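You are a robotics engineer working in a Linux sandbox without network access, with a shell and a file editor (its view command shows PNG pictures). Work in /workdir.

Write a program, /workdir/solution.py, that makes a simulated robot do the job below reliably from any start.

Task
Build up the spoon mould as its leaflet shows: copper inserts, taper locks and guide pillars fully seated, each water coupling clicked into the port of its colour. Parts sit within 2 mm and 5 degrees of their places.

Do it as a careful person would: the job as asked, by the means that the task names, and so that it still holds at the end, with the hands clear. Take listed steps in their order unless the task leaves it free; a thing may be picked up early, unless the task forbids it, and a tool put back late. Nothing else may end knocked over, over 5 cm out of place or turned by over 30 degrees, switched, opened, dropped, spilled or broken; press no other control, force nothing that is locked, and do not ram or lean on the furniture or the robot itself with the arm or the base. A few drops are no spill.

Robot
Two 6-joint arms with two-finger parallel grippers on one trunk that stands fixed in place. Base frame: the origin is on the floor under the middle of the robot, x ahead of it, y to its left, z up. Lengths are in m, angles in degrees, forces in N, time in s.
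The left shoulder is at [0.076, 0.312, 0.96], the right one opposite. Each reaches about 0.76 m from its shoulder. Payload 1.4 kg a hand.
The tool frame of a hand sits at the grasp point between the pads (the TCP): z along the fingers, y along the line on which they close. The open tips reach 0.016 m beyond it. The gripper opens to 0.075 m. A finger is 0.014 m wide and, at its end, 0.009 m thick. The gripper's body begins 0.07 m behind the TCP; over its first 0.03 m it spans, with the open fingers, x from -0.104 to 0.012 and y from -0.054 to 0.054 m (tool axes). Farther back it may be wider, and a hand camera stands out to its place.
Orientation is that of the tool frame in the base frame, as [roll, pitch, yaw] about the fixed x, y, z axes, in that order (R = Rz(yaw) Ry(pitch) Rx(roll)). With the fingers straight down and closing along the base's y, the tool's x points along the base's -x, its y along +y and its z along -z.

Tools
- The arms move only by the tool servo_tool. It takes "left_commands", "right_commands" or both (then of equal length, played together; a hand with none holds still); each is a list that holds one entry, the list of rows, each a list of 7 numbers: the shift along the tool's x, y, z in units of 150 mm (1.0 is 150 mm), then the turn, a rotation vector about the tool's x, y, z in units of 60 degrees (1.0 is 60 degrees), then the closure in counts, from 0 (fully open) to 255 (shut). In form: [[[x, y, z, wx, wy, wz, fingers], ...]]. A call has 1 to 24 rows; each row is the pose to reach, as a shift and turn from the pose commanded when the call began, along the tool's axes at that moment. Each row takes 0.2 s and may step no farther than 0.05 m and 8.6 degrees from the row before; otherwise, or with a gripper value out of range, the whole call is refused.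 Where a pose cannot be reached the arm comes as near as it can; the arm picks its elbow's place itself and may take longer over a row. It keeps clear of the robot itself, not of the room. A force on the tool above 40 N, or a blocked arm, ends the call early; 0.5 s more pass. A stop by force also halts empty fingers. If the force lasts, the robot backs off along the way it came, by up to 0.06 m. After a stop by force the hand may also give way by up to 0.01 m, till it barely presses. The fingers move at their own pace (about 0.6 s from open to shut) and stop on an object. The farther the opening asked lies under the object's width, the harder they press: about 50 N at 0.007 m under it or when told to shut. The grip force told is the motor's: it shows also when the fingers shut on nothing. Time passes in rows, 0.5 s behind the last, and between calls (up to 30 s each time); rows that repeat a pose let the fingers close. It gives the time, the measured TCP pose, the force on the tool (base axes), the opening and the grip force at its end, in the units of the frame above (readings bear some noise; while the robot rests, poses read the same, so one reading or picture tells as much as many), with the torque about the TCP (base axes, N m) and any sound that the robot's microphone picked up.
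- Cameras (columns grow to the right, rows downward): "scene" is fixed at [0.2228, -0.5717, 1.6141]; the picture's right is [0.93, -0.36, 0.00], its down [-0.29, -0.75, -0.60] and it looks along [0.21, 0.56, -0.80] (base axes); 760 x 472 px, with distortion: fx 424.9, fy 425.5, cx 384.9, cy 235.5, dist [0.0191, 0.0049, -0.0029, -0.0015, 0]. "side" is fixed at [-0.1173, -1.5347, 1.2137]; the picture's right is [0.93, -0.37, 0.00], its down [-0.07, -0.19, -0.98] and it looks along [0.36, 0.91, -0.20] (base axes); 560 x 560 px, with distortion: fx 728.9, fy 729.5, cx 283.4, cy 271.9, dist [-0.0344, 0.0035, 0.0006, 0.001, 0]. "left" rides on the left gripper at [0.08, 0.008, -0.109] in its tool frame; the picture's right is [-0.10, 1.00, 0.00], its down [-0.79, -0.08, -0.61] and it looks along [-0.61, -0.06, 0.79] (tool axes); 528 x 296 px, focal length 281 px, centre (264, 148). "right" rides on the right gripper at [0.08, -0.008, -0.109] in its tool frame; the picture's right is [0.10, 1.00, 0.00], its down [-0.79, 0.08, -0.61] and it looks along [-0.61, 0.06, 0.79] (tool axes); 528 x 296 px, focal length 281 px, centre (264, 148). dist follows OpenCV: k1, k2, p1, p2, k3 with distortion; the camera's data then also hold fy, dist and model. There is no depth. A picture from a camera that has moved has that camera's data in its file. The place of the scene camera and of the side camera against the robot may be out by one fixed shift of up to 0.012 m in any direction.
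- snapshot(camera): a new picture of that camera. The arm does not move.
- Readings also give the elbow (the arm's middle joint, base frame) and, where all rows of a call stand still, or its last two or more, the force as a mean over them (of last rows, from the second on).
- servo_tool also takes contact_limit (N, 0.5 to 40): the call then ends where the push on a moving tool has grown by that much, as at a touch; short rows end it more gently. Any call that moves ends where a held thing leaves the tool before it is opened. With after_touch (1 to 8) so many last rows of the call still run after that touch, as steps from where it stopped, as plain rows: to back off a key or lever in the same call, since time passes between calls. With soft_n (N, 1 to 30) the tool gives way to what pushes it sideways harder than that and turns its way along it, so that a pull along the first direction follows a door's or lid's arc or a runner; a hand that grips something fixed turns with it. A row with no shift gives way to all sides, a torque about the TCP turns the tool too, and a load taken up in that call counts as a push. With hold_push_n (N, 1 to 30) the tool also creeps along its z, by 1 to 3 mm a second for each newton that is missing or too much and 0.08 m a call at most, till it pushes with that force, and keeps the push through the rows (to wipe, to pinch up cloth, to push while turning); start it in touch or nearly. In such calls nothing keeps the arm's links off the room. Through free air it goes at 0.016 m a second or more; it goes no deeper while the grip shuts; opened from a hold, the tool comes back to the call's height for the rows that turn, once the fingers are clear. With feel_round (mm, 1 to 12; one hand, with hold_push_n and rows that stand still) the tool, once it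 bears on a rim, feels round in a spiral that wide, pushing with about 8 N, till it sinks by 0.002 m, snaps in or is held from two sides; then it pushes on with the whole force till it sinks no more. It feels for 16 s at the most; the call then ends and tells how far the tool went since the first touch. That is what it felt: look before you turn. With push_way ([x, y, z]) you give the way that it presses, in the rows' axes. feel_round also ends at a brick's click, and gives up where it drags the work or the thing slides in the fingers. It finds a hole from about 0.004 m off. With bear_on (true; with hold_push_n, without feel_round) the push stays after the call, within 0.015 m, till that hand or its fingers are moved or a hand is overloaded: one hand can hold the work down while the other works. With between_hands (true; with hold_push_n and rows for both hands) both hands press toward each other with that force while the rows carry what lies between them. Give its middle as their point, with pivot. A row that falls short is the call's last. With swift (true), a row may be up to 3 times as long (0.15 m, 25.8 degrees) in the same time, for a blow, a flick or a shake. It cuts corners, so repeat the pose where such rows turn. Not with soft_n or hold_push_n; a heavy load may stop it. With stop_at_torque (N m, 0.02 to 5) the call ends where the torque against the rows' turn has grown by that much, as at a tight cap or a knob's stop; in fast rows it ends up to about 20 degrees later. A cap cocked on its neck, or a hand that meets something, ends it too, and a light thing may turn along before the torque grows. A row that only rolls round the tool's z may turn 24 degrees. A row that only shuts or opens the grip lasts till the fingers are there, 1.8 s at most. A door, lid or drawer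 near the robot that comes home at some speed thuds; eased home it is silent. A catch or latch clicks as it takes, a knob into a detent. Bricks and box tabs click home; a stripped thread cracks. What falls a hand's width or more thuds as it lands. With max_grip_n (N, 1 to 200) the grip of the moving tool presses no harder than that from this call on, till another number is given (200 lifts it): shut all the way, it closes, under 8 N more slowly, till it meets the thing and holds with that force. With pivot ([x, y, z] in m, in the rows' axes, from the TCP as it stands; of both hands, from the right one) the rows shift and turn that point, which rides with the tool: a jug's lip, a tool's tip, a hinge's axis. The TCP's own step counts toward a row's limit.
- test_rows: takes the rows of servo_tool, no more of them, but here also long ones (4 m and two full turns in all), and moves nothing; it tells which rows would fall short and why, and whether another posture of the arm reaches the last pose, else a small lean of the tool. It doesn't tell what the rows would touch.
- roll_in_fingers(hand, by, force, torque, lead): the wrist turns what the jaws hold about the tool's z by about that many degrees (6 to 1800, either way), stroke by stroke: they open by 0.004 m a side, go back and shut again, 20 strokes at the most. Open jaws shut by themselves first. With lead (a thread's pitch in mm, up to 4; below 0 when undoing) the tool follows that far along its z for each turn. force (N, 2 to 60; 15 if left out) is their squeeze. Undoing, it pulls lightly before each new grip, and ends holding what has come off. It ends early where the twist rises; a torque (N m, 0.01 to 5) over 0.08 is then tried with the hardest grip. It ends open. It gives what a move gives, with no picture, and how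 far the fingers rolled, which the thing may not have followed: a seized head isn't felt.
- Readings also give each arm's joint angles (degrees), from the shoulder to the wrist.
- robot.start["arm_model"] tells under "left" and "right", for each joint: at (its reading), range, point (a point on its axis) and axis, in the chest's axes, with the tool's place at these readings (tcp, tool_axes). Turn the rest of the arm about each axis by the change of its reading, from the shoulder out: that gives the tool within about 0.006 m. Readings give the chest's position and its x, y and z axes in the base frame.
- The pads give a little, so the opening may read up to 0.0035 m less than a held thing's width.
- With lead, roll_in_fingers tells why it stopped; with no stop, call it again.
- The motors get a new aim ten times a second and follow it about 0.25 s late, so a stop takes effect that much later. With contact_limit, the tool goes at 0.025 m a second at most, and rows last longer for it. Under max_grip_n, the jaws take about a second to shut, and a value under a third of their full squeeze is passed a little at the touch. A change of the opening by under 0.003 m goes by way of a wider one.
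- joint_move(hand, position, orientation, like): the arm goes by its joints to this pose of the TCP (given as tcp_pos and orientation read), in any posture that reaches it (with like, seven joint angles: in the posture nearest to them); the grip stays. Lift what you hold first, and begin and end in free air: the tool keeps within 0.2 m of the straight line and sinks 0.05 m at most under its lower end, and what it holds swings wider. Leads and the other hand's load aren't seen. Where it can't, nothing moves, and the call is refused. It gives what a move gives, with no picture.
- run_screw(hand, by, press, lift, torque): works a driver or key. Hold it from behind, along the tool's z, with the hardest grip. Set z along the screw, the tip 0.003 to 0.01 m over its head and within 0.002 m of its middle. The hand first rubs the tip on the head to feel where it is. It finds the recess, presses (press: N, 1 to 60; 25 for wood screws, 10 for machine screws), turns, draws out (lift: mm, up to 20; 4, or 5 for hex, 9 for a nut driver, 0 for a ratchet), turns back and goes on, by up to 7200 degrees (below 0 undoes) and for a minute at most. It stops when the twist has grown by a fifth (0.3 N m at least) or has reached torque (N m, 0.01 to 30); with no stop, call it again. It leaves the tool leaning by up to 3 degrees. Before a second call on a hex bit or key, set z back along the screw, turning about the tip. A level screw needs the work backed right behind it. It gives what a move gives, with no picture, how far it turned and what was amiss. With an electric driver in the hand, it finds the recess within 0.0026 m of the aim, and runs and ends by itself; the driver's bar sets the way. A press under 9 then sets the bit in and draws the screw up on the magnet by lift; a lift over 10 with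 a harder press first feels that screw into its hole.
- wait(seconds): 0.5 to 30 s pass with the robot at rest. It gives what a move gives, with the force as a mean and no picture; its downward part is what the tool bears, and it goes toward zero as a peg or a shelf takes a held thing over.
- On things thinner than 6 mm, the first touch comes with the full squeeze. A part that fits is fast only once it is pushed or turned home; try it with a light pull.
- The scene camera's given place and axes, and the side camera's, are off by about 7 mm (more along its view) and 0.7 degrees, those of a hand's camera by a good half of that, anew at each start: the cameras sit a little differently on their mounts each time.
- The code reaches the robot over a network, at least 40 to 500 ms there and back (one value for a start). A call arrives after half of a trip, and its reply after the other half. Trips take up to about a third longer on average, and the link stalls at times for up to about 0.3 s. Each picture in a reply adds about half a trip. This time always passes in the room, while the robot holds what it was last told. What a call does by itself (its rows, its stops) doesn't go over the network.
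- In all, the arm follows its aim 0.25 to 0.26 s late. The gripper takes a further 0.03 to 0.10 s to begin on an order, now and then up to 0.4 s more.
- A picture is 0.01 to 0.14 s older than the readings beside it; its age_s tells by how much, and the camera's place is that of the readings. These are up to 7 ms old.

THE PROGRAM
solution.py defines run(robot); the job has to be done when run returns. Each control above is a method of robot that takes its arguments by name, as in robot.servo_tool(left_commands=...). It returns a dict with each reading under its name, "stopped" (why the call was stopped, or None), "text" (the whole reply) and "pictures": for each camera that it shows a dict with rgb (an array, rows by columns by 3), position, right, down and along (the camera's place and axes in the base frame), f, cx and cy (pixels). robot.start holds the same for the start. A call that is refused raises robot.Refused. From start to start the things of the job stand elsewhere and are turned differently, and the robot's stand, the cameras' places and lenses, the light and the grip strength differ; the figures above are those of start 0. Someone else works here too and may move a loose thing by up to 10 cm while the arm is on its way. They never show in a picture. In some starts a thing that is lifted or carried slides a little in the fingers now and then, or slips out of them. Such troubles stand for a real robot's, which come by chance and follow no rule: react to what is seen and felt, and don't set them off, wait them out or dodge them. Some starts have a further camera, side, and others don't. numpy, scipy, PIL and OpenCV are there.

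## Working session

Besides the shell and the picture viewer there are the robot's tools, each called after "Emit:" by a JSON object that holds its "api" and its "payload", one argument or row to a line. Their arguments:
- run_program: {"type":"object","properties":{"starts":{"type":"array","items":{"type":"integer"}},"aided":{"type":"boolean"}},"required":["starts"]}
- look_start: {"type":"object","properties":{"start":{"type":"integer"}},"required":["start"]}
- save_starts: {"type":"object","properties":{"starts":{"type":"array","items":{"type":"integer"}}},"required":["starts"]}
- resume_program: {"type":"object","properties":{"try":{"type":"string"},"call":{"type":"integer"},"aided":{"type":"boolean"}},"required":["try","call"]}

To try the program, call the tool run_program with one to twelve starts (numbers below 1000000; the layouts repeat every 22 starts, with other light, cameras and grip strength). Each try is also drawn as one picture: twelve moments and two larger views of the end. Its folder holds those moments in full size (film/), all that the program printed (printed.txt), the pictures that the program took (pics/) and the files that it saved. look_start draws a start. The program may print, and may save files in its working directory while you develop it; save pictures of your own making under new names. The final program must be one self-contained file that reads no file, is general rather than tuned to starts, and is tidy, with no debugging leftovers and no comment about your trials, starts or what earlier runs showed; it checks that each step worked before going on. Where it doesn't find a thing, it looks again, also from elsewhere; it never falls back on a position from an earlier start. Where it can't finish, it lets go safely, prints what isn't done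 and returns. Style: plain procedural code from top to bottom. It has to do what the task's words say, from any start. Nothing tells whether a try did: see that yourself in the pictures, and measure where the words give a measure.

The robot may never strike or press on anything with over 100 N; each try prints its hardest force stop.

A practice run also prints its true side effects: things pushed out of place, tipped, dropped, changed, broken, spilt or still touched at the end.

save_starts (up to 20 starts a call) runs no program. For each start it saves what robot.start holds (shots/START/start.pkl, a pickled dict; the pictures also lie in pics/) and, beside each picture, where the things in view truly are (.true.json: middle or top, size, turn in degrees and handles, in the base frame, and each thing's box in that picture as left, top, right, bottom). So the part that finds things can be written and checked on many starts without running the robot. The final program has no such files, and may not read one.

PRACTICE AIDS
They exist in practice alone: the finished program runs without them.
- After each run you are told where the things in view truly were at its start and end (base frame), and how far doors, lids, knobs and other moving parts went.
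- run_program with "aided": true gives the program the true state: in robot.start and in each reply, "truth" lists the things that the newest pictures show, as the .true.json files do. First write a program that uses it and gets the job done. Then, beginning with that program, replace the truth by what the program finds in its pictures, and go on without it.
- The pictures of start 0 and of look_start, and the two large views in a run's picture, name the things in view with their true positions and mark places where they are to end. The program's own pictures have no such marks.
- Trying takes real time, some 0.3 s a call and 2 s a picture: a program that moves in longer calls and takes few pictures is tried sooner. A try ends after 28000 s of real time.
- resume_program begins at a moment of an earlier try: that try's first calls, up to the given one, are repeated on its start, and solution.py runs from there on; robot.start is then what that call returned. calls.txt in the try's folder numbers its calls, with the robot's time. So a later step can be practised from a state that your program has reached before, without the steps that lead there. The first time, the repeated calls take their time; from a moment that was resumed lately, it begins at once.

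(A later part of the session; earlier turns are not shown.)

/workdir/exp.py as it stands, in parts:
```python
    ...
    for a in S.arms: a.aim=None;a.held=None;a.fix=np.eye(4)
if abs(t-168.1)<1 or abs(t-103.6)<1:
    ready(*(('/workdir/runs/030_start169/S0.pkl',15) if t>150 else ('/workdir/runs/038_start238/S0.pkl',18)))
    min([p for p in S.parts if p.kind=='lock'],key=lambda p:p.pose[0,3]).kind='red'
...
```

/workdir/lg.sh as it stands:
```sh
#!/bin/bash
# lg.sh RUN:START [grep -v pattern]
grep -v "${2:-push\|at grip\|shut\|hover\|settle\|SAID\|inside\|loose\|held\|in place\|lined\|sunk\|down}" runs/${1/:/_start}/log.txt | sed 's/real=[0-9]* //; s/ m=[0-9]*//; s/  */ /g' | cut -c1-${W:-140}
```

Emit:
{"api": "resume_program", "payload": {
  "try": "038_start238",
  "call": 54
}}

```text
start 238: the program crashed; ended at 102 s after 0 calls; force stops 0; side effects: none; picture: runs/040_start238/film.png
truly, at the start (base frame, m): cavity insert middle [0.484, 0.281, 0.752], turned -8.0 degrees; cavity insert middle [0.42, -0.006, 0.752], turned -53.0 degrees; cavity insert middle [0.409, -0.155, 0.752], turned -154.0 degrees; cavity insert middle [0.42, -0.085, 0.752], turned 6.0 degrees; guide pillar middle [0.526, -0.296, 0.778], turned -5.0 degrees; guide pillar middle [0.622, -0.138, 0.778], turned 171.0 degrees; guide pillar middle [0.691, 0.007, 0.778], turned -87.0 degrees; thick guide pillar middle [0.489, -0.216, 0.778], turned -76.0 degrees; taper lock middle [0.79, 0.302, 0.757], turned -151.0 degrees; taper lock middle [0.497, 0.344, 0.757], turned 39.0 degrees; blue water coupling middle [0.408, 0.285, 0.763], turned -110.0 degrees; red water coupling middle [0.476, 0.181, 0.763], turned 33.0 degrees; blue hose plug middle [0.396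, -0.388, 0.747], turned 180.0 degrees; yellow hose plug middle [0.436, -0.388, 0.747], turned 180.0 degrees; blue hose plug middle [0.476, -0.388, 0.747], turned 180.0 degrees; yellow hose plug middle [0.516, -0.388, 0.747], turned 180.0 degrees
truly, at the end (base frame, m): cavity insert middle [0.484, 0.281, 0.752], turned -8.0 degrees; cavity insert middle [0.42, -0.006, 0.752], turned -53.0 degrees; cavity insert middle [0.409, -0.155, 0.752], turned -154.0 degrees; cavity insert middle [0.42, -0.085, 0.752], turned 6.0 degrees; guide pillar middle [0.526, -0.296, 0.778], turned -5.0 degrees; guide pillar middle [0.622, -0.138, 0.778], turned 171.0 degrees; guide pillar middle [0.691, 0.007, 0.778], turned -87.0 degrees; thick guide pillar middle [0.489, -0.216, 0.778], turned -76.0 degrees; taper lock middle [0.79, 0.302, 0.757], turned -151.0 degrees; taper lock middle [0.497, 0.344, 0.757], turned 39.0 degrees; blue water coupling middle [0.408, 0.285, 0.763], turned -110.0 degrees; red water coupling middle [0.476, 0.181, 0.763], turned 33.0 degrees; yellow hose plug middle [0.516, -0.388, 0.747], turned 180.0 degrees; blue hose plug middle [0.476, -0.388, 0.747], turned 180.0 degrees; yellow hose plug middle [0.436, -0.388, 0.747], turned 180.0 degrees; blue hose plug middle [0.396, -0.388, 0.747], turned 180.0 degrees
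Traceback (most recent call last):
  File "solution.py", line 2431, in run
    finally: note('END');dump()
             ~~~~^^^^^^^
  File "solution.py", line 2378, in note
    def note(*a): print(*a) if a[0].startswith(' ') else print(*a,f'[t={S.clock:.0f} real={time.time()-T0:.0f} cpu={time.process_time():.0f} m={resource.getrusage(0).ru_maxrss//1024} v={len(S.views)}]')
                                                                        ^^^^^^^
AttributeError: 'types.SimpleNamespace' object has no attribute 'clock'
```

```bash
cd /workdir; sed -i 's/^if abs(t-168.1)<1 or abs(t-103.6)<1:/if t<200:/; s/if t>150 else/if S.robot.start["right_tcp_pos"][1]<-.3 and 0 or t>130 else/' exp.py; sed -i 's/S.robot.start\["right_tcp_pos"\]\[1\]<-.3 and 0 or //' exp.py; tail -4 exp.py
```

```text
if t<200:
    ready(*(('/workdir/runs/030_start169/S0.pkl',15) if t>130 else ('/workdir/runs/038_start238/S0.pkl',18)))
    min([p for p in S.parts if p.kind=='lock'],key=lambda p:p.pose[0,3]).kind='red'
    repeat(work_on,9,S.places[5]);print('RESULT',S.places[5].part is not None)
```

Emit:
{"api": "resume_program", "payload": {
  "try": "038_start238",
  "call": 54
}}

```text
start 238: the program ran to its end; ended at 291 s after 93 calls; force stops 0; side effects: none; picture: runs/041_start238/film.png
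truly, at the start (base frame, m): cavity insert middle [0.484, 0.281, 0.752], turned -8.0 degrees; cavity insert middle [0.42, -0.006, 0.752], turned -53.0 degrees; cavity insert middle [0.409, -0.155, 0.752], turned -154.0 degrees; cavity insert middle [0.42, -0.085, 0.752], turned 6.0 degrees; guide pillar middle [0.526, -0.296, 0.778], turned -5.0 degrees; guide pillar middle [0.622, -0.138, 0.778], turned 171.0 degrees; guide pillar middle [0.691, 0.007, 0.778], turned -87.0 degrees; thick guide pillar middle [0.489, -0.216, 0.778], turned -76.0 degrees; taper lock middle [0.79, 0.302, 0.757], turned -151.0 degrees; taper lock middle [0.497, 0.344, 0.757], turned 39.0 degrees; blue water coupling middle [0.408, 0.285, 0.763], turned -110.0 degrees; red water coupling middle [0.476, 0.181, 0.763], turned 33.0 degrees; blue hose plug middle [0.396, -0.388, 0.747], turned 180.0 degrees; yellow hose plug middle [0.436, -0.388, 0.747], turned 180.0 degrees; blue hose plug middle [0.476, -0.388, 0.747], turned 180.0 degrees; yellow hose plug middle [0.516, -0.388, 0.747], turned 180.0 degrees
truly, at the end (base frame, m): cavity insert middle [0.484, 0.281, 0.752], turned -8.0 degrees; cavity insert middle [0.42, -0.006, 0.752], turned -53.0 degrees; cavity insert middle [0.409, -0.155, 0.752], turned -154.0 degrees; cavity insert middle [0.42, -0.085, 0.752], turned 6.0 degrees; guide pillar middle [0.526, -0.296, 0.778], turned -5.0 degrees; guide pillar middle [0.622, -0.138, 0.778], turned 171.0 degrees; guide pillar middle [0.691, 0.007, 0.778], turned -87.0 degrees; thick guide pillar middle [0.489, -0.216, 0.778], turned -76.0 degrees; taper lock middle [0.503, 0.05, 0.786], turned -169.0 degrees; taper lock middle [0.497, 0.344, 0.757], turned 39.0 degrees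; blue water coupling middle [0.408, 0.285, 0.763], turned -110.0 degrees; red water coupling middle [0.476, 0.181, 0.763], turned 33.0 degrees; blue hose plug middle [0.396, -0.388, 0.747], turned 180.0 degrees; mould leaflet middle [0.815, 0.049, 0.873], turned -90.0 degrees; yellow hose plug middle [0.436, -0.388, 0.747], turned 180.0 degrees; blue hose plug middle [0.476, -0.388, 0.747], turned 180.0 degrees
the fingers did not ge
RESULT True
END [t=290 real=222 cpu=28 m=210 v=10]
```

```bash
cd /workdir; W=170 ./lg.sh 041:238 "lined\|push\|settle\|hover\|held\|stock"
```

```text
MOVE lock [215. 252.] -> [178. 267.3] left 10.4 ('rake', 50, 0.0, 66.0, -60.0, 6.1) [t=110 cpu=19 v=0]
 loose 0.93 0.91 81 0.91 [-0.5 1.1 0.2] [False]
 sunk [ 0. -1.1 -0.8] [ 0.2 0.1 -0.6 0.9 0.3 -0.1]
 at grip [ 1.3 -1.1 1.3]
 raked [-35. 10.7 -1.2] [-37. 15.3 0. ] [12.6, 0.2, -4.0]
 claim lock merit 0.83 at [183.6 264.4 -22.1] lean 0 [0.83]
MOVE lock [183.6 264.4] -> [-72. -0.] left 3.5 (0, (0, 55.0, 18.5, 0), [0, 0], 1.8, 1.7) [t=172 cpu=22 v=5]
 loose 0.97 0.97 83 0.88 [ 0.7 0.3 -0.2] [False]
 sunk [ 0.8 -0.1 -0.7] [ 0. 0.3 -0.4 0. 0.1 0.1]
 at grip [ 2.4 -0. 1.6]
 sunk [2.8 0.6 9. ] [-0. -0.6 -0.3 0.3 0.1 0.2]
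 at grip [3.4 1.2 2.8]
 sunk [-2.4 0.8 -9.5] [-0.1 1. -0.4 0.2 0. 0.1]
 at grip [-0.6 1. -7.3]
 sunk [ 8.9 0.6 13.9] [ 0.1 -0.3 -1. -1.2 0.3 0.4]
 at grip [ 3.6 0.6 -6.7]
Trying again: the fingers did not get to the part
MOVE lock [183.6 264.4] -> [-72. 0.] left 6.6 (0, (0, 52.5, 18.5, 0), [0, 0], 4.0, 1.6) [t=230 cpu=26 v=6]
 loose 0.88 0.88 81 0.87 [-0.8 0.5 -2.6] [False]
 sunk [-0.7 0.9 1.5] [-0.2 -0.7 1.2 -0.7 -0.2 0.2]
 at grip [-1.2 1.8 -0.6]
 sunk [1.1 0.5 4.5] [-0.1 -0.3 -0.3 0.3 -0.1 0.1]
 at grip [0.8 0.3 0.9]
 shut 0.0256
 inside [ 6.1 -1.5 -9.3] True
 in place 0.63 57 rise 0.1 lean 0.1 [0.2 0.3] [True]
RESULT True
END [t=290 cpu=28 v=10]
```

Emit:
{"api": "resume_program", "payload": {
  "try": "030_start169",
  "call": 54
}}

```text
start 169: the program ran to its end; ended at 824 s after 244 calls; force stops 0; side effects: none; picture: runs/042_start169/film.png
truly, at the start (base frame, m): cavity insert middle [0.379, 0.028, 0.752], turned -152.0 degrees; cavity insert middle [0.489, 0.118, 0.752], turned -23.0 degrees; cavity insert middle [0.282, -0.105, 0.752], turned -31.0 degrees; cavity insert middle [0.322, -0.032, 0.752], turned 134.0 degrees; guide pillar middle [0.491, -0.282, 0.778], turned 53.0 degrees; guide pillar middle [0.424, -0.352, 0.778], turned 77.0 degrees; guide pillar middle [0.452, -0.002, 0.778], turned -70.0 degrees; thick guide pillar middle [0.403, -0.484, 0.778], turned -2.0 degrees; taper lock middle [0.57, 0.031, 0.757], turned 78.0 degrees; taper lock middle [0.74, -0.073, 0.757], turned -119.0 degrees; blue water coupling middle [0.647, -0.078, 0.763], turned 101.0 degrees; red water coupling middle [0.535, 0.073, 0.763], turned 57.0 degrees; blue hose plug middle [0.062, -0.399, 0.747], turned 135.0 degrees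; yellow hose plug middle [0.034, -0.371, 0.747], turned 135.0 degrees; yellow hose plug middle [0.091, -0.427, 0.747], turned 135.0 degrees; mould leaflet middle [0.622, -0.336, 0.873], turned -135.0 degrees
truly, at the end (base frame, m): cavity insert middle [0.379, 0.028, 0.752], turned -152.0 degrees; cavity insert middle [0.489, 0.118, 0.752], turned -23.0 degrees; cavity insert middle [0.282, -0.105, 0.752], turned -31.0 degrees; cavity insert middle [0.322, -0.032, 0.752], turned 134.0 degrees; guide pillar middle [0.491, -0.282, 0.778], turned 53.0 degrees; guide pillar middle [0.424, -0.352, 0.778], turned 77.0 degrees; guide pillar middle [0.452, -0.002, 0.778], turned -70.0 degrees; thick guide pillar middle [0.403, -0.484, 0.778], turned -2.0 degrees; taper lock middle [0.57, 0.031, 0.757], turned 78.0 degrees; taper lock middle [0.73, -0.07, 0.754], turned 50.0 degrees; blue water coupling middle [0.612, -0.065, 0.75], turned 31.0 degrees; red water coupling middle [0.535, 0.073, 0.763], turned 57.0 degrees; mould leaflet middle [0.622, -0.336, 0.873], turned -135.0 degrees
a pose is out of the r
RESULT False
END [t=824 real=922 cpu=282 m=474 v=55]
```

```bash
cd /workdir; W=170 ./lg.sh 042:169 "lined\|push\|settle\|hover\|held\|stock\|sunk"
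```

```text
MOVE lock [148.5 271.5] -> [133.2 234.6] right 48.4 ('rake', 95, -15.0, 66.0, 60.0, 32.4) [t=175 cpu=17 v=0]
 loose 0.98 0.98 57 0.8 [-0.8 0.1 -1. ] [False]
 at grip [-0.6 -1.2 -1.8]
 at grip [-1.2 -1.1 -4.2]
 at grip [-0.5 -1.6 0.3]
 raked [ -7.4 -39.7 -17.5] [-15.3 -37. 0. ] [23.8, 12.6, -12.4]
 gap? blue [ 87. 201.5] [2 2] 0.3 63
 gap? red [-45.3 224.9] [5 5] 1.0 83
 claim lock merit 0.88 at [150.5 274.3 -22.6] lean 0 [0.88]
 gap? red [-45.3 224.9] [5 5] 1.0 79
 examine blue merit 0.72 views 4 colour 0.89 at [ 53.9 187.5 -31.1] lean 84 [0.72, 0.68]
 claim blue merit 0.72 at [ 53.9 187.5 -31.1] lean 84 [0.72, 0.68]
 ends v7 share 0.79 d 0.20 el -0 [[0.4300000071525574, 0.20000000298023224], [0.07999999821186066, -0.25999999046325684]] 0.65
 ends v8 share 0.85 d 0.25 el -2 [[0.1599999964237213, 0.15000000596046448], [0.20999999344348907, -0.10999999940395355]] 0.84
MOVE lock [150.5 274.3] -> [135.2 237.4] right 44.3 ('rake', 80, 0.0, 72.0, -60.0, 32.4) [t=273 cpu=56 v=9]
 loose 0.99 0.99 82 0.84 [ 0.2 0.8 -2. ] [False]
 at grip [ 0.2 -1.4 -2.1]
 at grip [-0.6 -0.1 1. ]
 raked [-16.2 -43.4 -18.4] [-15.3 -37. 0. ] [12.3, 3.3, -5.7]
 gap? red [-45.3 224.9] [5 5] 1.0 82
 examine lock merit 0.72 views 4 colour 0.74 at [147.5 262.2 -29.1] lean 89 [0.72, 0.55]
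 claim lock merit 0.72 at [147.5 262.2 -29.1] lean 89 [0.72, 0.55]
MOVE lock [153.5 278.4] -> [138.2 241.4] right 44.7 ('rake', 80, 0.0, 66.0, -60.0, 33.4) [t=365 cpu=83 v=16]
 loose 0.89 0.89 70 0.89 [-0.7 -1.1 0.5] [False]
 at grip [-0. -1.3 0.4]
 raked [-18.2 -42.2 -15.4] [-15.3 -37. 0. ] [10.9, 3.9, -4.5]
 gap? red [-45.3 224.9] [5 5] 1.0 82
 examine lock merit 0.64 views 4 colour 0.74 at [147. 262.1 -27. ] lean 88 [0.64, 0.5]
 claim lock merit 0.64 at [147. 262.1 -27. ] lean 88 [0.64, 0.5]
MOVE lock [153.3 278.2] -> [116.3 293.5] right 44.5 ('rake', 50, -30.0, 66.0, 60.0, 35.2) [t=428 cpu=113 v=23]
 loose 0.97 0.97 62 0.85 [ 0.7 1.5 -1.7] [False]
 at grip [0.4 1.5 1.3]
 raked [-29.8 12.8 2. ] [-37. 15.3 0. ] [0.3, 1.1, -0.3]
 gap? red [-45.3 224.9] [5 5] 1.0 57
 gap? red [-45.3 224.9] [5 5] 0.98 84
 examine lock merit 0.89 views 4 colour 0.81 at [122.3 275.8 -27.4] lean 89 [0.89, 0.66]
 claim lock merit 0.89 at [122.3 275.8 -27.4] lean 89 [0.89, 0.66]
MOVE lock [128.2 292. ] -> [128.2 252. ] right 42.5 ('rake', 80, -15.0, 63.0, 60.0, 33.6) [t=502 cpu=145 v=30]
 loose 0.93 0.95 85 0.89 [-0.4 -0.4 -1.5] [False]
 at grip [ 0.7 -1. -0.9]
 raked [ -6.4 -38.9 -9. ] [ -0. -40. 0.] [11.5, 7.3, -5.0]
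 gap? red [-45.3 224.9] [5 5] 1.0 82
 examine lock merit 0.75 views 4 colour 0.59 at [121.3 274.7 -25.9] lean 87 [0.75, 0.57]
 claim lock merit 0.75 at [121.3 274.7 -25.9] lean 87 [0.75, 0.57]
MOVE lock [127.8 290.7] -> [164.7 275.4] right 42.2 ('rake', 15, 0.0, 63.0, -60.0, 33.8) [t=581 cpu=175 v=37]
 loose 0.91 0.91 68 0.88 [-1.5 0.2 -0.3] [False]
 at grip [-0.9 -0.5 -1.1]
 raked [ 37.6 -12.1 5.9] [ 37. -15.3 0. ] [5.9, 3.1, -4.9]
 examine lock merit 0.73 views 4 colour 0.81 at [141.4 270.5 -28.3] lean 89 [0.73, 0.6]
 claim lock merit 0.73 at [141.4 270.5 -28.3] lean 89 [0.73, 0.6]
MOVE lock [147.8 286.6] -> [147.8 246.6] right 48.5 ('rake', 95, 0.0, 66.0, -60.0, 34.0) [t=650 cpu=215 v=44]
 loose 0.91 0.89 70 0.92 [-1.2 -1.3 -1.4] [False]
 at grip [-1.9 -2. -1.7]
 at grip [ 0.6 0. -0.1]
 raked [ -4.6 -46.9 -20.4] [ -0. -40. 0.] [11.3, 4.6, -4.9]
 examine lock merit 0.64 views 4 colour 0.74 at [143.1 271.9 -27.2] lean 87 [0.64, 0.61]
 claim lock merit 0.64 at [143.1 271.9 -27.2] lean 87 [0.64, 0.61]
MOVE lock [149.4 287.9] -> [134.1 250.9] right 47.7 ('rake', 80, -15.0, 60.0, 90.0, 33.2) [t=740 cpu=262 v=51]
 loose 0.99 0.99 83 0.86 [-0.2 0.9 -1.8] [False]
Trying again: a pose is out of the right arm's reach
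MOVE lock [149.7 287.8] -> [149.7 247.8] right 51.0 ('rake', 95, -15.0, 60.0, 90.0, 34.1) [t=783 cpu=281 v=52]
 loose 0.96 0.99 83 0.89 [-0.6 -0.4 -1. ] [False]
 at grip [-1.3 -0.8 -2. ]
 at grip [0.3 0.7 0.4]
 raked [ -3.4 -40.1 -7.1] [ -0. -40. 0.] [12.4, 4.1, -3.5]
RESULT False
END [t=824 cpu=282 v=55]
```

```bash
cd /workdir; ls; wc -l src/*; cat mk.sh; cat sub.py; cat lg.sh
```

```text
__pycache__
bak
base.py
chk.py
core.py
cr.py
dev.py
e100.py
e101.py
e102.py
e103.py
e104.py
e105.py
e106.py
e107.py
e108.py
e110.py
e111.py
e112.py
e113.py
e114.py
e115.py
e116.py
e117.py
exp.py
ld.py
lg.sh
lst.py
mk.sh
mo.py
moulds.pkl
old
partfits.pkl
pics
runs
shots
solution.py
src
start0
sub.py
t10.py
t11.py
t12.py
t13.py
t14.py
t15.py
t20.py
t21.py
t22.py
t23.py
t24.py
t25.py
t26.py
t27.py
t28.py
t29.py
t30.py
t31.py
t32.py
t33.py
t33b.py
t4.py
t40.py
t41.py
t42.py
t43.py
t44.py
t45.py
t46.py
t47.py
t48.py
t5.py
t50.py
t51.py
t52.py
t53.py
t54.py
t55.py
t56.py
t57.py
t58.py
t59.py
t6.py
t60.py
t61.py
t62.py
t63.py
t64.py
t65.py
t66.py
t67.py
t68.py
t69.py
t7.py
t70.py
t71.py
t72.py
t73.py
t74.py
t75.py
t76.py
t77.py
t78.py
t79.py
t8.py
t80.py
t81.py
t82.py
t83.py
t84.py
t85.py
t86.py
t87.py
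t88.py
t89.py
t9.py
t90.py
t91.py
t92.py
t93.py
t94.py
t95.py
v
   214 src/1_core.py
   179 src/2_move.py
   201 src/3_see.py
   150 src/4_mould.py
    84 src/5_parts.py
   196 src/6_room.py
   304 src/7_find.py
   300 src/8_plan.py
   233 src/9_look.py
   510 src/9_work.py
    61 src/9_zdev.py
  2432 total
#!/bin/bash
cd /workdir; cat src/[1-9]_*.py > solution.py; cp solution.py core.py; python -c "import core"
def sub(f,a,b):
    f='/workdir/src/'+f; s=open(f).read(); assert s.count(a)==1,(f,a[:60],s.count(a)); open(f,'w').write(s.replace(a,b))
def between(f,a,b,new):
    s=open('src/'+f).read();i=s.index(a);j=s.index(b,i) if b else len(s);open('src/'+f,'w').write(s[:i]+new+s[j:])
#!/bin/bash
# lg.sh RUN:START [grep -v pattern]
grep -v "${2:-push\|at grip\|shut\|hover\|settle\|SAID\|inside\|loose\|held\|in place\|lined\|sunk\|down}" runs/${1/:/_start}/log.txt | sed 's/real=[0-9]* //; s/ m=[0-9]*//; s/  */ /g' | cut -c1-${W:-140}
```

```bash
cd /workdir; cat src/1_core.py src/2_move.py
```

```text
"""Build up the spoon mould: inserts, taper locks, water couplings, guide pillars.

All planning is done in the mould's own frame: origin in the middle of the plate's top face,
x towards the leaflet, y towards the water ports, z up. Lengths are in metres unless a name
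or comment says mm; joint angles are in degrees.
"""
import math
from itertools import chain, product
from types import SimpleNamespace as Record

import cv2
import numpy as np
from scipy.ndimage import map_coordinates
from scipy.optimize import least_squares
from scipy.spatial.transform import Rotation

MM = 0.001
PLATE_HEIGHT = 0.78
TABLE = -0.040
UP = np.array([0.0, 0.0, 1.0])

# What is known during one run: the robot, its arms, the parts and the places.
S = Record()


# ---------------------------------------------------------------- geometry

def turn(vector):
    return cv2.Rodrigues(np.asarray(vector, float))[0]


def turn_vector(R):
    return Rotation.from_matrix(R[:3, :3]).as_rotvec()


def rot_x(degrees):
    return turn([math.radians(degrees), 0, 0])


def rot_y(degrees):
    return turn([0, math.radians(degrees), 0])


def rot_z(degrees):
    return turn([0, 0, math.radians(degrees)])


def frame(R=None, p=(0, 0, 0)):
    M = np.eye(4)
    if R is not None:
        M[:3, :3] = R
    M[:3, 3] = p
    return M


def inverse(M):
    return frame(M[:3, :3].T, -M[:3, :3].T @ M[:3, 3])


def apply(M, points):
    return (np.reshape(points, (-1, 3)) @ M[:3, :3].T + M[:3, 3]).reshape(np.shape(points))


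def apply_each(poses, points):
    return points @ poses[:, :3, :3].transpose(0, 2, 1) + poses[:, None, :3, 3]


def shifted(M, by):
    moved = M.copy()
    moved[..., :3, 3] += by
    return moved


def twist(x):
    return frame(turn(x[:3]), x[3:6])


def untwist(M):
    return np.r_[turn_vector(M), M[:3, 3]]


def length(v):
    return np.linalg.norm(v, axis=-1)


def bearing(v):
    return math.degrees(math.atan2(v[1], v[0]))


def lean(M):
    """Angle between a thing's own z axis and the vertical."""
    return math.degrees(math.acos(np.clip(M[2, 2], -1, 1)))


def hand_axes(heading, tilt):
    """Fingers closing level, leaning from straight down towards the heading by tilt."""
    return rot_z(heading) @ rot_y(-tilt) @ np.diag([-1.0, 1.0, -1.0])


# ---------------------------------------------------------------- arm model

UPPER_ARM, FOREARM, FOREARM_BEND = 0.264, math.hypot(0.245, 0.06), math.atan2(0.06, 0.245)
WRIST_TO_TCP = np.array([0.044, 0.0, 0.1663])
JOINT_LOW = np.array([-140, -80, 22, -83, 10, -113])
JOINT_HIGH = np.array([165, 110, 165, 83, 170, 113])
CAMERA_MOUNT = frame(Rotation.from_matrix([[-0.0977, -0.7871, -0.6091], [0.9952, -0.0773, -0.0598],
                                           [0.0, -0.6120, 0.7909]]).as_matrix(), [0.0803, 0.0077, -0.1089])


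def links(side, q):
    """Elbow, wrist and tool pose in the base frame for six joint angles."""
    R = rot_z(-side * q[0])
    shoulder = np.array([0.06, 0.3 * side, 0.96]) + R @ [0.02, 0, 0]
    R = R @ rot_y(q[1])
    elbow = shoulder + R @ [0, 0, UPPER_ARM]
    R = R @ rot_y(q[2] - 90)
    wrist = elbow + R @ [0.245, 0, 0.06]
    R = R @ rot_y(q[3])
    flange = wrist + R @ [0.074, 0, 0]
    R = R @ rot_z(side * (q[4] - 90)) @ rot_x(-side * q[5]) @ rot_y(90)
    return elbow, wrist, frame(R, flange + R @ WRIST_TO_TCP)


def forward(side, q):
    return links(side, q)[2]


def backward(side, M):
    """Joint angles for one or many tool poses in the base frame; NaN where a pose is out of reach."""
    x, y, z = np.moveaxis(M[..., :3, 3] - M[..., :3, :3] @ WRIST_TO_TCP - [0.06, 0.3 * side, 0.96], -1, 0)
    swing = np.arctan2(y, x)
    c, s, up = np.cos(swing)[..., None], np.sin(swing)[..., None], M[..., 2, :3]
    ahead, aside = c * M[..., 0, :3] + s * M[..., 1, :3], c * M[..., 1, :3] - s * M[..., 0, :3]
    pitch, yaw = np.arctan2(-up[..., 2], ahead[..., 2]), np.arcsin(np.clip(aside[..., 2], -1, 1))
    out, rise = np.hypot(x, y) - 0.02 - 0.074 * np.cos(pitch), z + 0.074 * np.sin(pitch)
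    cosine = (out ** 2 + rise ** 2 - UPPER_ARM ** 2 - FOREARM ** 2) / (2 * UPPER_ARM * FOREARM)
    bend = np.arccos(np.where(np.abs(cosine) <= 1, cosine, np.nan))
    q2 = np.arctan2(out, rise) - np.arctan2(FOREARM * np.sin(bend), UPPER_ARM + FOREARM * cosine)
    q3 = bend + FOREARM_BEND
    along = np.cos(pitch) * ahead[..., 0] - np.sin(pitch) * up[..., 0]
    across = np.sin(pitch) * ahead[..., 0] + np.cos(pitch) * up[..., 0]
    roll = np.arctan2(np.cos(yaw) * aside[..., 0] - np.sin(yaw) * along, -across)
    return np.degrees(np.stack([-side * swing, q2, q3, pitch - q2 - q3 + math.pi / 2, math.pi / 2 + side * yaw, -side * roll], -1))


def droop(q):
    """How far the joints give under the arm's own weight without the readings showing it."""
    upper, fore, hand = np.moveaxis(np.sin(np.radians(np.cumsum(q[..., 1:4], -1))), -1, 0)
    none = np.zeros_like(upper)
    return np.stack([none, 0.56 * upper - 0.55 * fore + 0.12 * hand, 0.88 * fore + 0.1 * hand, 0.31 * hand, none, none], -1)


def shortfall(arm, q, undo=False):
    """Change of the joints by which an arm falls short of its readings as its elbow straightens, or the reverse.

    The readings are off by a shift that goes with the wrist's offsets, and a straight elbow cannot make that up.
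    """
    swing, bend = np.radians(q[..., 0]), np.radians(q[..., 2]) - FOREARM_BEND
    shift = (0.0039 * arm.offset[3] + 0.0033) * np.cos(swing) + 0.0015 * arm.offset[4] * np.sin(swing)
    shift, slack = shift * np.sin(np.radians(q[..., 1]) + bend / 2) / (UPPER_ARM + FOREARM), 1 - np.cos(bend / 2)
    if undo:
        slack = (slack + np.sqrt(np.where(slack > np.abs(shift), slack ** 2 - shift ** 2, np.nan))) / 2
    else:
        slack = slack + np.minimum(shift ** 2 / (4 * slack + 1e-9), np.abs(shift))
    return np.degrees(2 * np.arccos(1 - slack) - bend)[..., None] * [0, -0.49, 1, -0.51, 0, 0]


def unfixed_pose(arm, q):
    q = q + arm.offset + droop(q + arm.offset)
    return arm.base @ forward(arm.side, q + shortfall(arm, q)) @ arm.wrist


def tool_pose(arm, q=None):
    """Where the tool truly is, in the mould's frame, at the given or the last read joint angles."""
    return arm.fix @ unfixed_pose(arm, arm.q if q is None else q)


def true_joints(arm, M):
    """Joint readings that put the tool truly at one or many poses, and how far they are from their limits."""
    q = backward(arm.side, inverse(arm.fix @ arm.base) @ M @ inverse(arm.wrist))
    q = q + shortfall(arm, q, True)
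    q = q - droop(q) - arm.offset
    return q, np.nan_to_num(np.minimum(q - JOINT_LOW, JOINT_HIGH - q), nan=-1.0)


def joints_for(arm, M):
    """Joint readings that put the tool truly at M, or None."""
    q, spare = true_joints(arm, M)
    return q if spare.min() > 0 else None


def point_rates(arm, q, point):
    """How a point of the tool moves per degree of each joint (3 by 6)."""
    here = apply(tool_pose(arm, q), point)
    return np.array([apply(tool_pose(arm, q + 0.01 * step), point) - here for step in np.eye(6)]).T / 0.01


def shoulder_of(arm):
    return apply(arm.base, [0.06, 0.3 * arm.side, 0.96])


def other_arm(arm):
    return S.arms[arm is S.arms[0]]


def new_arm(name, side):
    mirror = np.diag([1.0, side, 1.0, 1.0])
    mount = mirror @ CAMERA_MOUNT @ np.diag([side, 1.0, 1.0, 1.0])
    return Record(name=name, side=side, mount=mount, base=None, offset=np.zeros(6), wrist=np.eye(4), fix=np.eye(4),
                  calibration=np.zeros(18), sights=[], reading=np.zeros(6), slack=np.zeros(6), q=None, aim=None,
                  closure=0, width=0.075, table=None, held=None,
                  drag={1: np.array([0.35, 1.6, 1.1, 1.0, 1.1, 1.0]), -1: np.array([0.35, 1.9, 1.1, 1.0, 1.1, 1.0])})


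# ---------------------------------------------------------------- moving an arm

# The joints are springs with dry friction: an aim has to lie beyond the wanted angle by the
# joint's drag, and by the give under whatever load the hand bears.
STIFFNESS = np.array([80.0, 80.0, 80.0, 10.0, 10.0, 10.0])
PLAY = np.array([0.13, 0.11, 0.10, 0.08, 0.12, 0.0])
# How far the hand yields to each newton without the readings showing it.
SAG = 0.0005
# How far each joint draws back before it comes in again from one side.
BACK_OFF = np.array([0.6, 1.2, 0.8, 1.0, 1.0, 1.0])
# With the elbow straighter than this the arm is hard to steer, and friction reads as a large force.
EASY_ELBOW = 42


def read(reply):
    for arm in S.arms:
        R = Rotation.from_euler('xyz', reply[arm.name + '_orientation'], degrees=True).as_matrix()
        q = backward(arm.side, frame(R, reply[arm.name + '_tcp_pos']))
        q = q if q[2] > 35 else np.delete(reply[arm.name + '_joint angles'], 2)
        arm.slack = np.clip(arm.slack + q - arm.reading, -PLAY, PLAY)
        arm.reading, arm.q, arm.width = q, q - arm.slack, reply[arm.name + '_gripper_width']
    return reply


def check_move(arm, reply, aim):
    """Take in the reply to a move. Raises if it was cut short, which leaves the arm's aim unknown."""
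    read(reply)
    S.heard += ' '.join(line for line in reply['text'].splitlines() if line.startswith('heard'))
    S.log.append(('drive', arm.name, aim, arm.reading, reply[arm.name + '_ft_force'], reply['time_s'], reply['stopped'])); said(reply) #DEV
    arm.aim = None if reply['stopped'] or 'out of reach' in reply['text'] else aim
    if arm.aim is None:
        raise RuntimeError(f'the {arm.name} arm was stopped: ' + (reply['stopped'] or 'out of reach'))
    if arm.held is not None and not holding(arm):
        raise RuntimeError(f'the part has left the {arm.name} hand')


def joint_move(arm, q):
    """Go to joint angles by the robot's own joint move, which also puts the aim at a known place."""
    M = forward(arm.side, q)
    angles = Rotation.from_matrix(M[:3, :3]).as_euler('xyz', degrees=True)
    reply = S.robot.joint_move(hand=arm.name, position=M[:3, 3].tolist(), orientation=angles.tolist(),
                               like=np.insert(q, 2, 0).tolist())
    check_move(arm, reply, q)


def drive(arm, aims):
    """Play a list of joint aims, a row each or more where the step is long."""
    steps, last = [], arm.aim
    for aim in aims:
        for count in range(1, 200):
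            part = [last + (aim - last) * i / count for i in range(count + 1)]
            poses = [forward(arm.side, q) for q in part]
            moves = np.array([untwist(inverse(a) @ b) for a, b in zip(poses, poses[1:])])
            if length(moves[:, 3:]).max() < 0.048 and length(moves[:, :3]).max() < math.radians(8.3):
                break
        steps += part[1:]
        last = aim
    for first in range(0, len(steps), 24):
        batch = steps[first:first + 24]
        back = inverse(forward(arm.side, arm.aim))
        moves = [untwist(back @ forward(arm.side, q)) for q in batch]
        rows = [(m[3:] / 0.15).tolist() + (m[:3] / math.radians(60)).tolist() + [arm.closure] for m in moves]
        check_move(arm, S.robot.servo_tool(**{arm.name + '_commands': [rows]}), batch[-1])


def holding(arm):
    return arm.held is not None and arm.width > 0.55 * arm.held.width


def give(arm, q, push=0.0, point=(0, 0, 0)):
    """Extra joint aim that carries the held part and pushes a point of the tool down by push newtons."""
    torque = -push * point_rates(arm, q, point)[2] if push else np.zeros(6)
    if arm.held is not None:
        torque = torque + arm.held.shape.weight * point_rates(arm, q, arm.held.in_hand[:3, 3])[2]
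    return np.degrees(np.degrees(torque) / STIFFNESS)


def most_push(arm, q, point):
    """The hardest push down that keeps the aim so near to the tool that the robot does not take it for blocked."""
    return 10 * 0.12 / length(point_rates(arm, q, (0, 0, 0)) @ (give(arm, q, 10, point) - give(arm, q)))


def drag(arm, way):
    return (arm.drag[1] * (1 + way) - arm.drag[-1] * (1 - way)) / 2


def follow(arm, path, learning=0.3, push=0.0):
    """Move through joint angles, leading each joint by its drag, and learn the drag from where it ends."""
    aims, last, way, run = [], arm.q, np.zeros(6), np.zeros(6)
    for q in path:
        step = q - last
        moves = np.abs(step) > 0.12
        run = np.where(moves & (np.sign(step) != way), 0, run) + np.abs(step) * moves
        way = np.where(moves, np.sign(step), way)
        last = np.where(moves, q, last)
        aims.append(last + drag(arm, way) + give(arm, q, push))
    drive(arm, aims + aims[-1:])
    arm.slack = np.where(run > 0.5, way * PLAY, arm.slack)
    arm.q = arm.reading - arm.slack
    short = (last - arm.q) * way
    S.log.append(('follow', arm.name, last, aims[-1], arm.q, way, run, arm.held and arm.held.shape.weight)) #DEV
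    for sign in (1, -1):
        learn = (way == sign) & (run > 1.0) & (np.abs(short) < 1.5)
        arm.drag[sign] = np.clip(arm.drag[sign] + learning * short * learn, 0.1, 3.0)


def rest(arm):
    """Take the lead off the joints, which else creep on whenever the fingers shake them."""
    follow(arm, [arm.q])


def joint_line(start, end, step=7.0):
    count = max(1, math.ceil(np.abs(end - start).max() / step))
    return [start + (end - start) * i / count for i in range(1, count + 1)]


def reach_near(arm, M):
    """Joint angles for a pose, with the hand leaning a little otherwise if that is what it takes; or None."""
    for extra in (0, 1, 2, 4, 7, 10, 14, 19, 25, -5, -10, -20):
        q = joints_for(arm, M @ frame(rot_y(-extra)))
        if q is not None:
            return q
    return None


def reach(arm, M):
    q = reach_near(arm, M)
    if q is None:
        raise RuntimeError(f'a pose is out of the {arm.name} arm\'s reach')
    return q


def straight(arm, start, end, step=0.012):
    """Joint angles along a straight way between two tool poses."""
    move = untwist(inverse(start) @ end)
    count = max(1, math.ceil(max(length(move[3:]) / step, length(move[:3]) / 0.08)))
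    return [reach(arm, start @ twist(move * i / count)) for i in range(1, count + 1)]


def closure_for(width):
    return int(np.clip(round(255 * (1 - width / 0.075)), 0, 255))


def set_grip(arm, width):
    arm.closure = closure_for(width)
    drive(arm, [arm.aim])


def creep_down(arm, point, height):
    """Let the shoulder lower a point of the tool to a height that it has stopped just short of."""
    for _ in range(3):
        high = apply(tool_pose(arm), point)[2] - height
        if 0.0012 < high < 0.015:
            drive(arm, [arm.aim - [0, min(high, 0.006) / point_rates(arm, arm.q, point)[2, 1], 0, 0, 0, 0]] * 2)


def settle(arm, point, target):
    """Aim a point of the tool with the two light wrist joints, so that the shoulder alone lowers it onto the target.

    Returns the joint angles at the target. Each try backs off and comes in from the same side.
    """
    bias, tries = np.zeros(6), np.zeros(6)
    side = np.r_[0, 0, 0, np.sign(point_rates(arm, arm.q, point)[2, 3:5]), 0]
    for tolerance in np.r_[np.linspace(0.6, 1.3, 10) * MM, math.inf]:
        q = arm.q.copy()
        for _ in range(2):
            rates = point_rates(arm, q, point)
            q[[1, 3, 4]] += np.linalg.solve(rates[:, [1, 3, 4]], target - apply(tool_pose(arm, q), point))
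        miss = rates * np.where(side != 0, q - arm.q, 0)
        S.log.append(('settle', arm.name, length(miss.sum(1)) / MM)); S.settles.append(round(float(length(miss.sum(1)) / MM), 1)) #DEV
        if length(miss.sum(1)) < tolerance:
            return q
        moves = length(miss.T) > tolerance / 2
        above = np.where(moves, q, arm.q)
        follow(arm, [above + moves * (bias + share * side) for share in (1.0, 1.3, 0.6, 0)], learning=0)
        tries += moves
        bias += moves * (above - arm.q) / (tries + 0.3)
```

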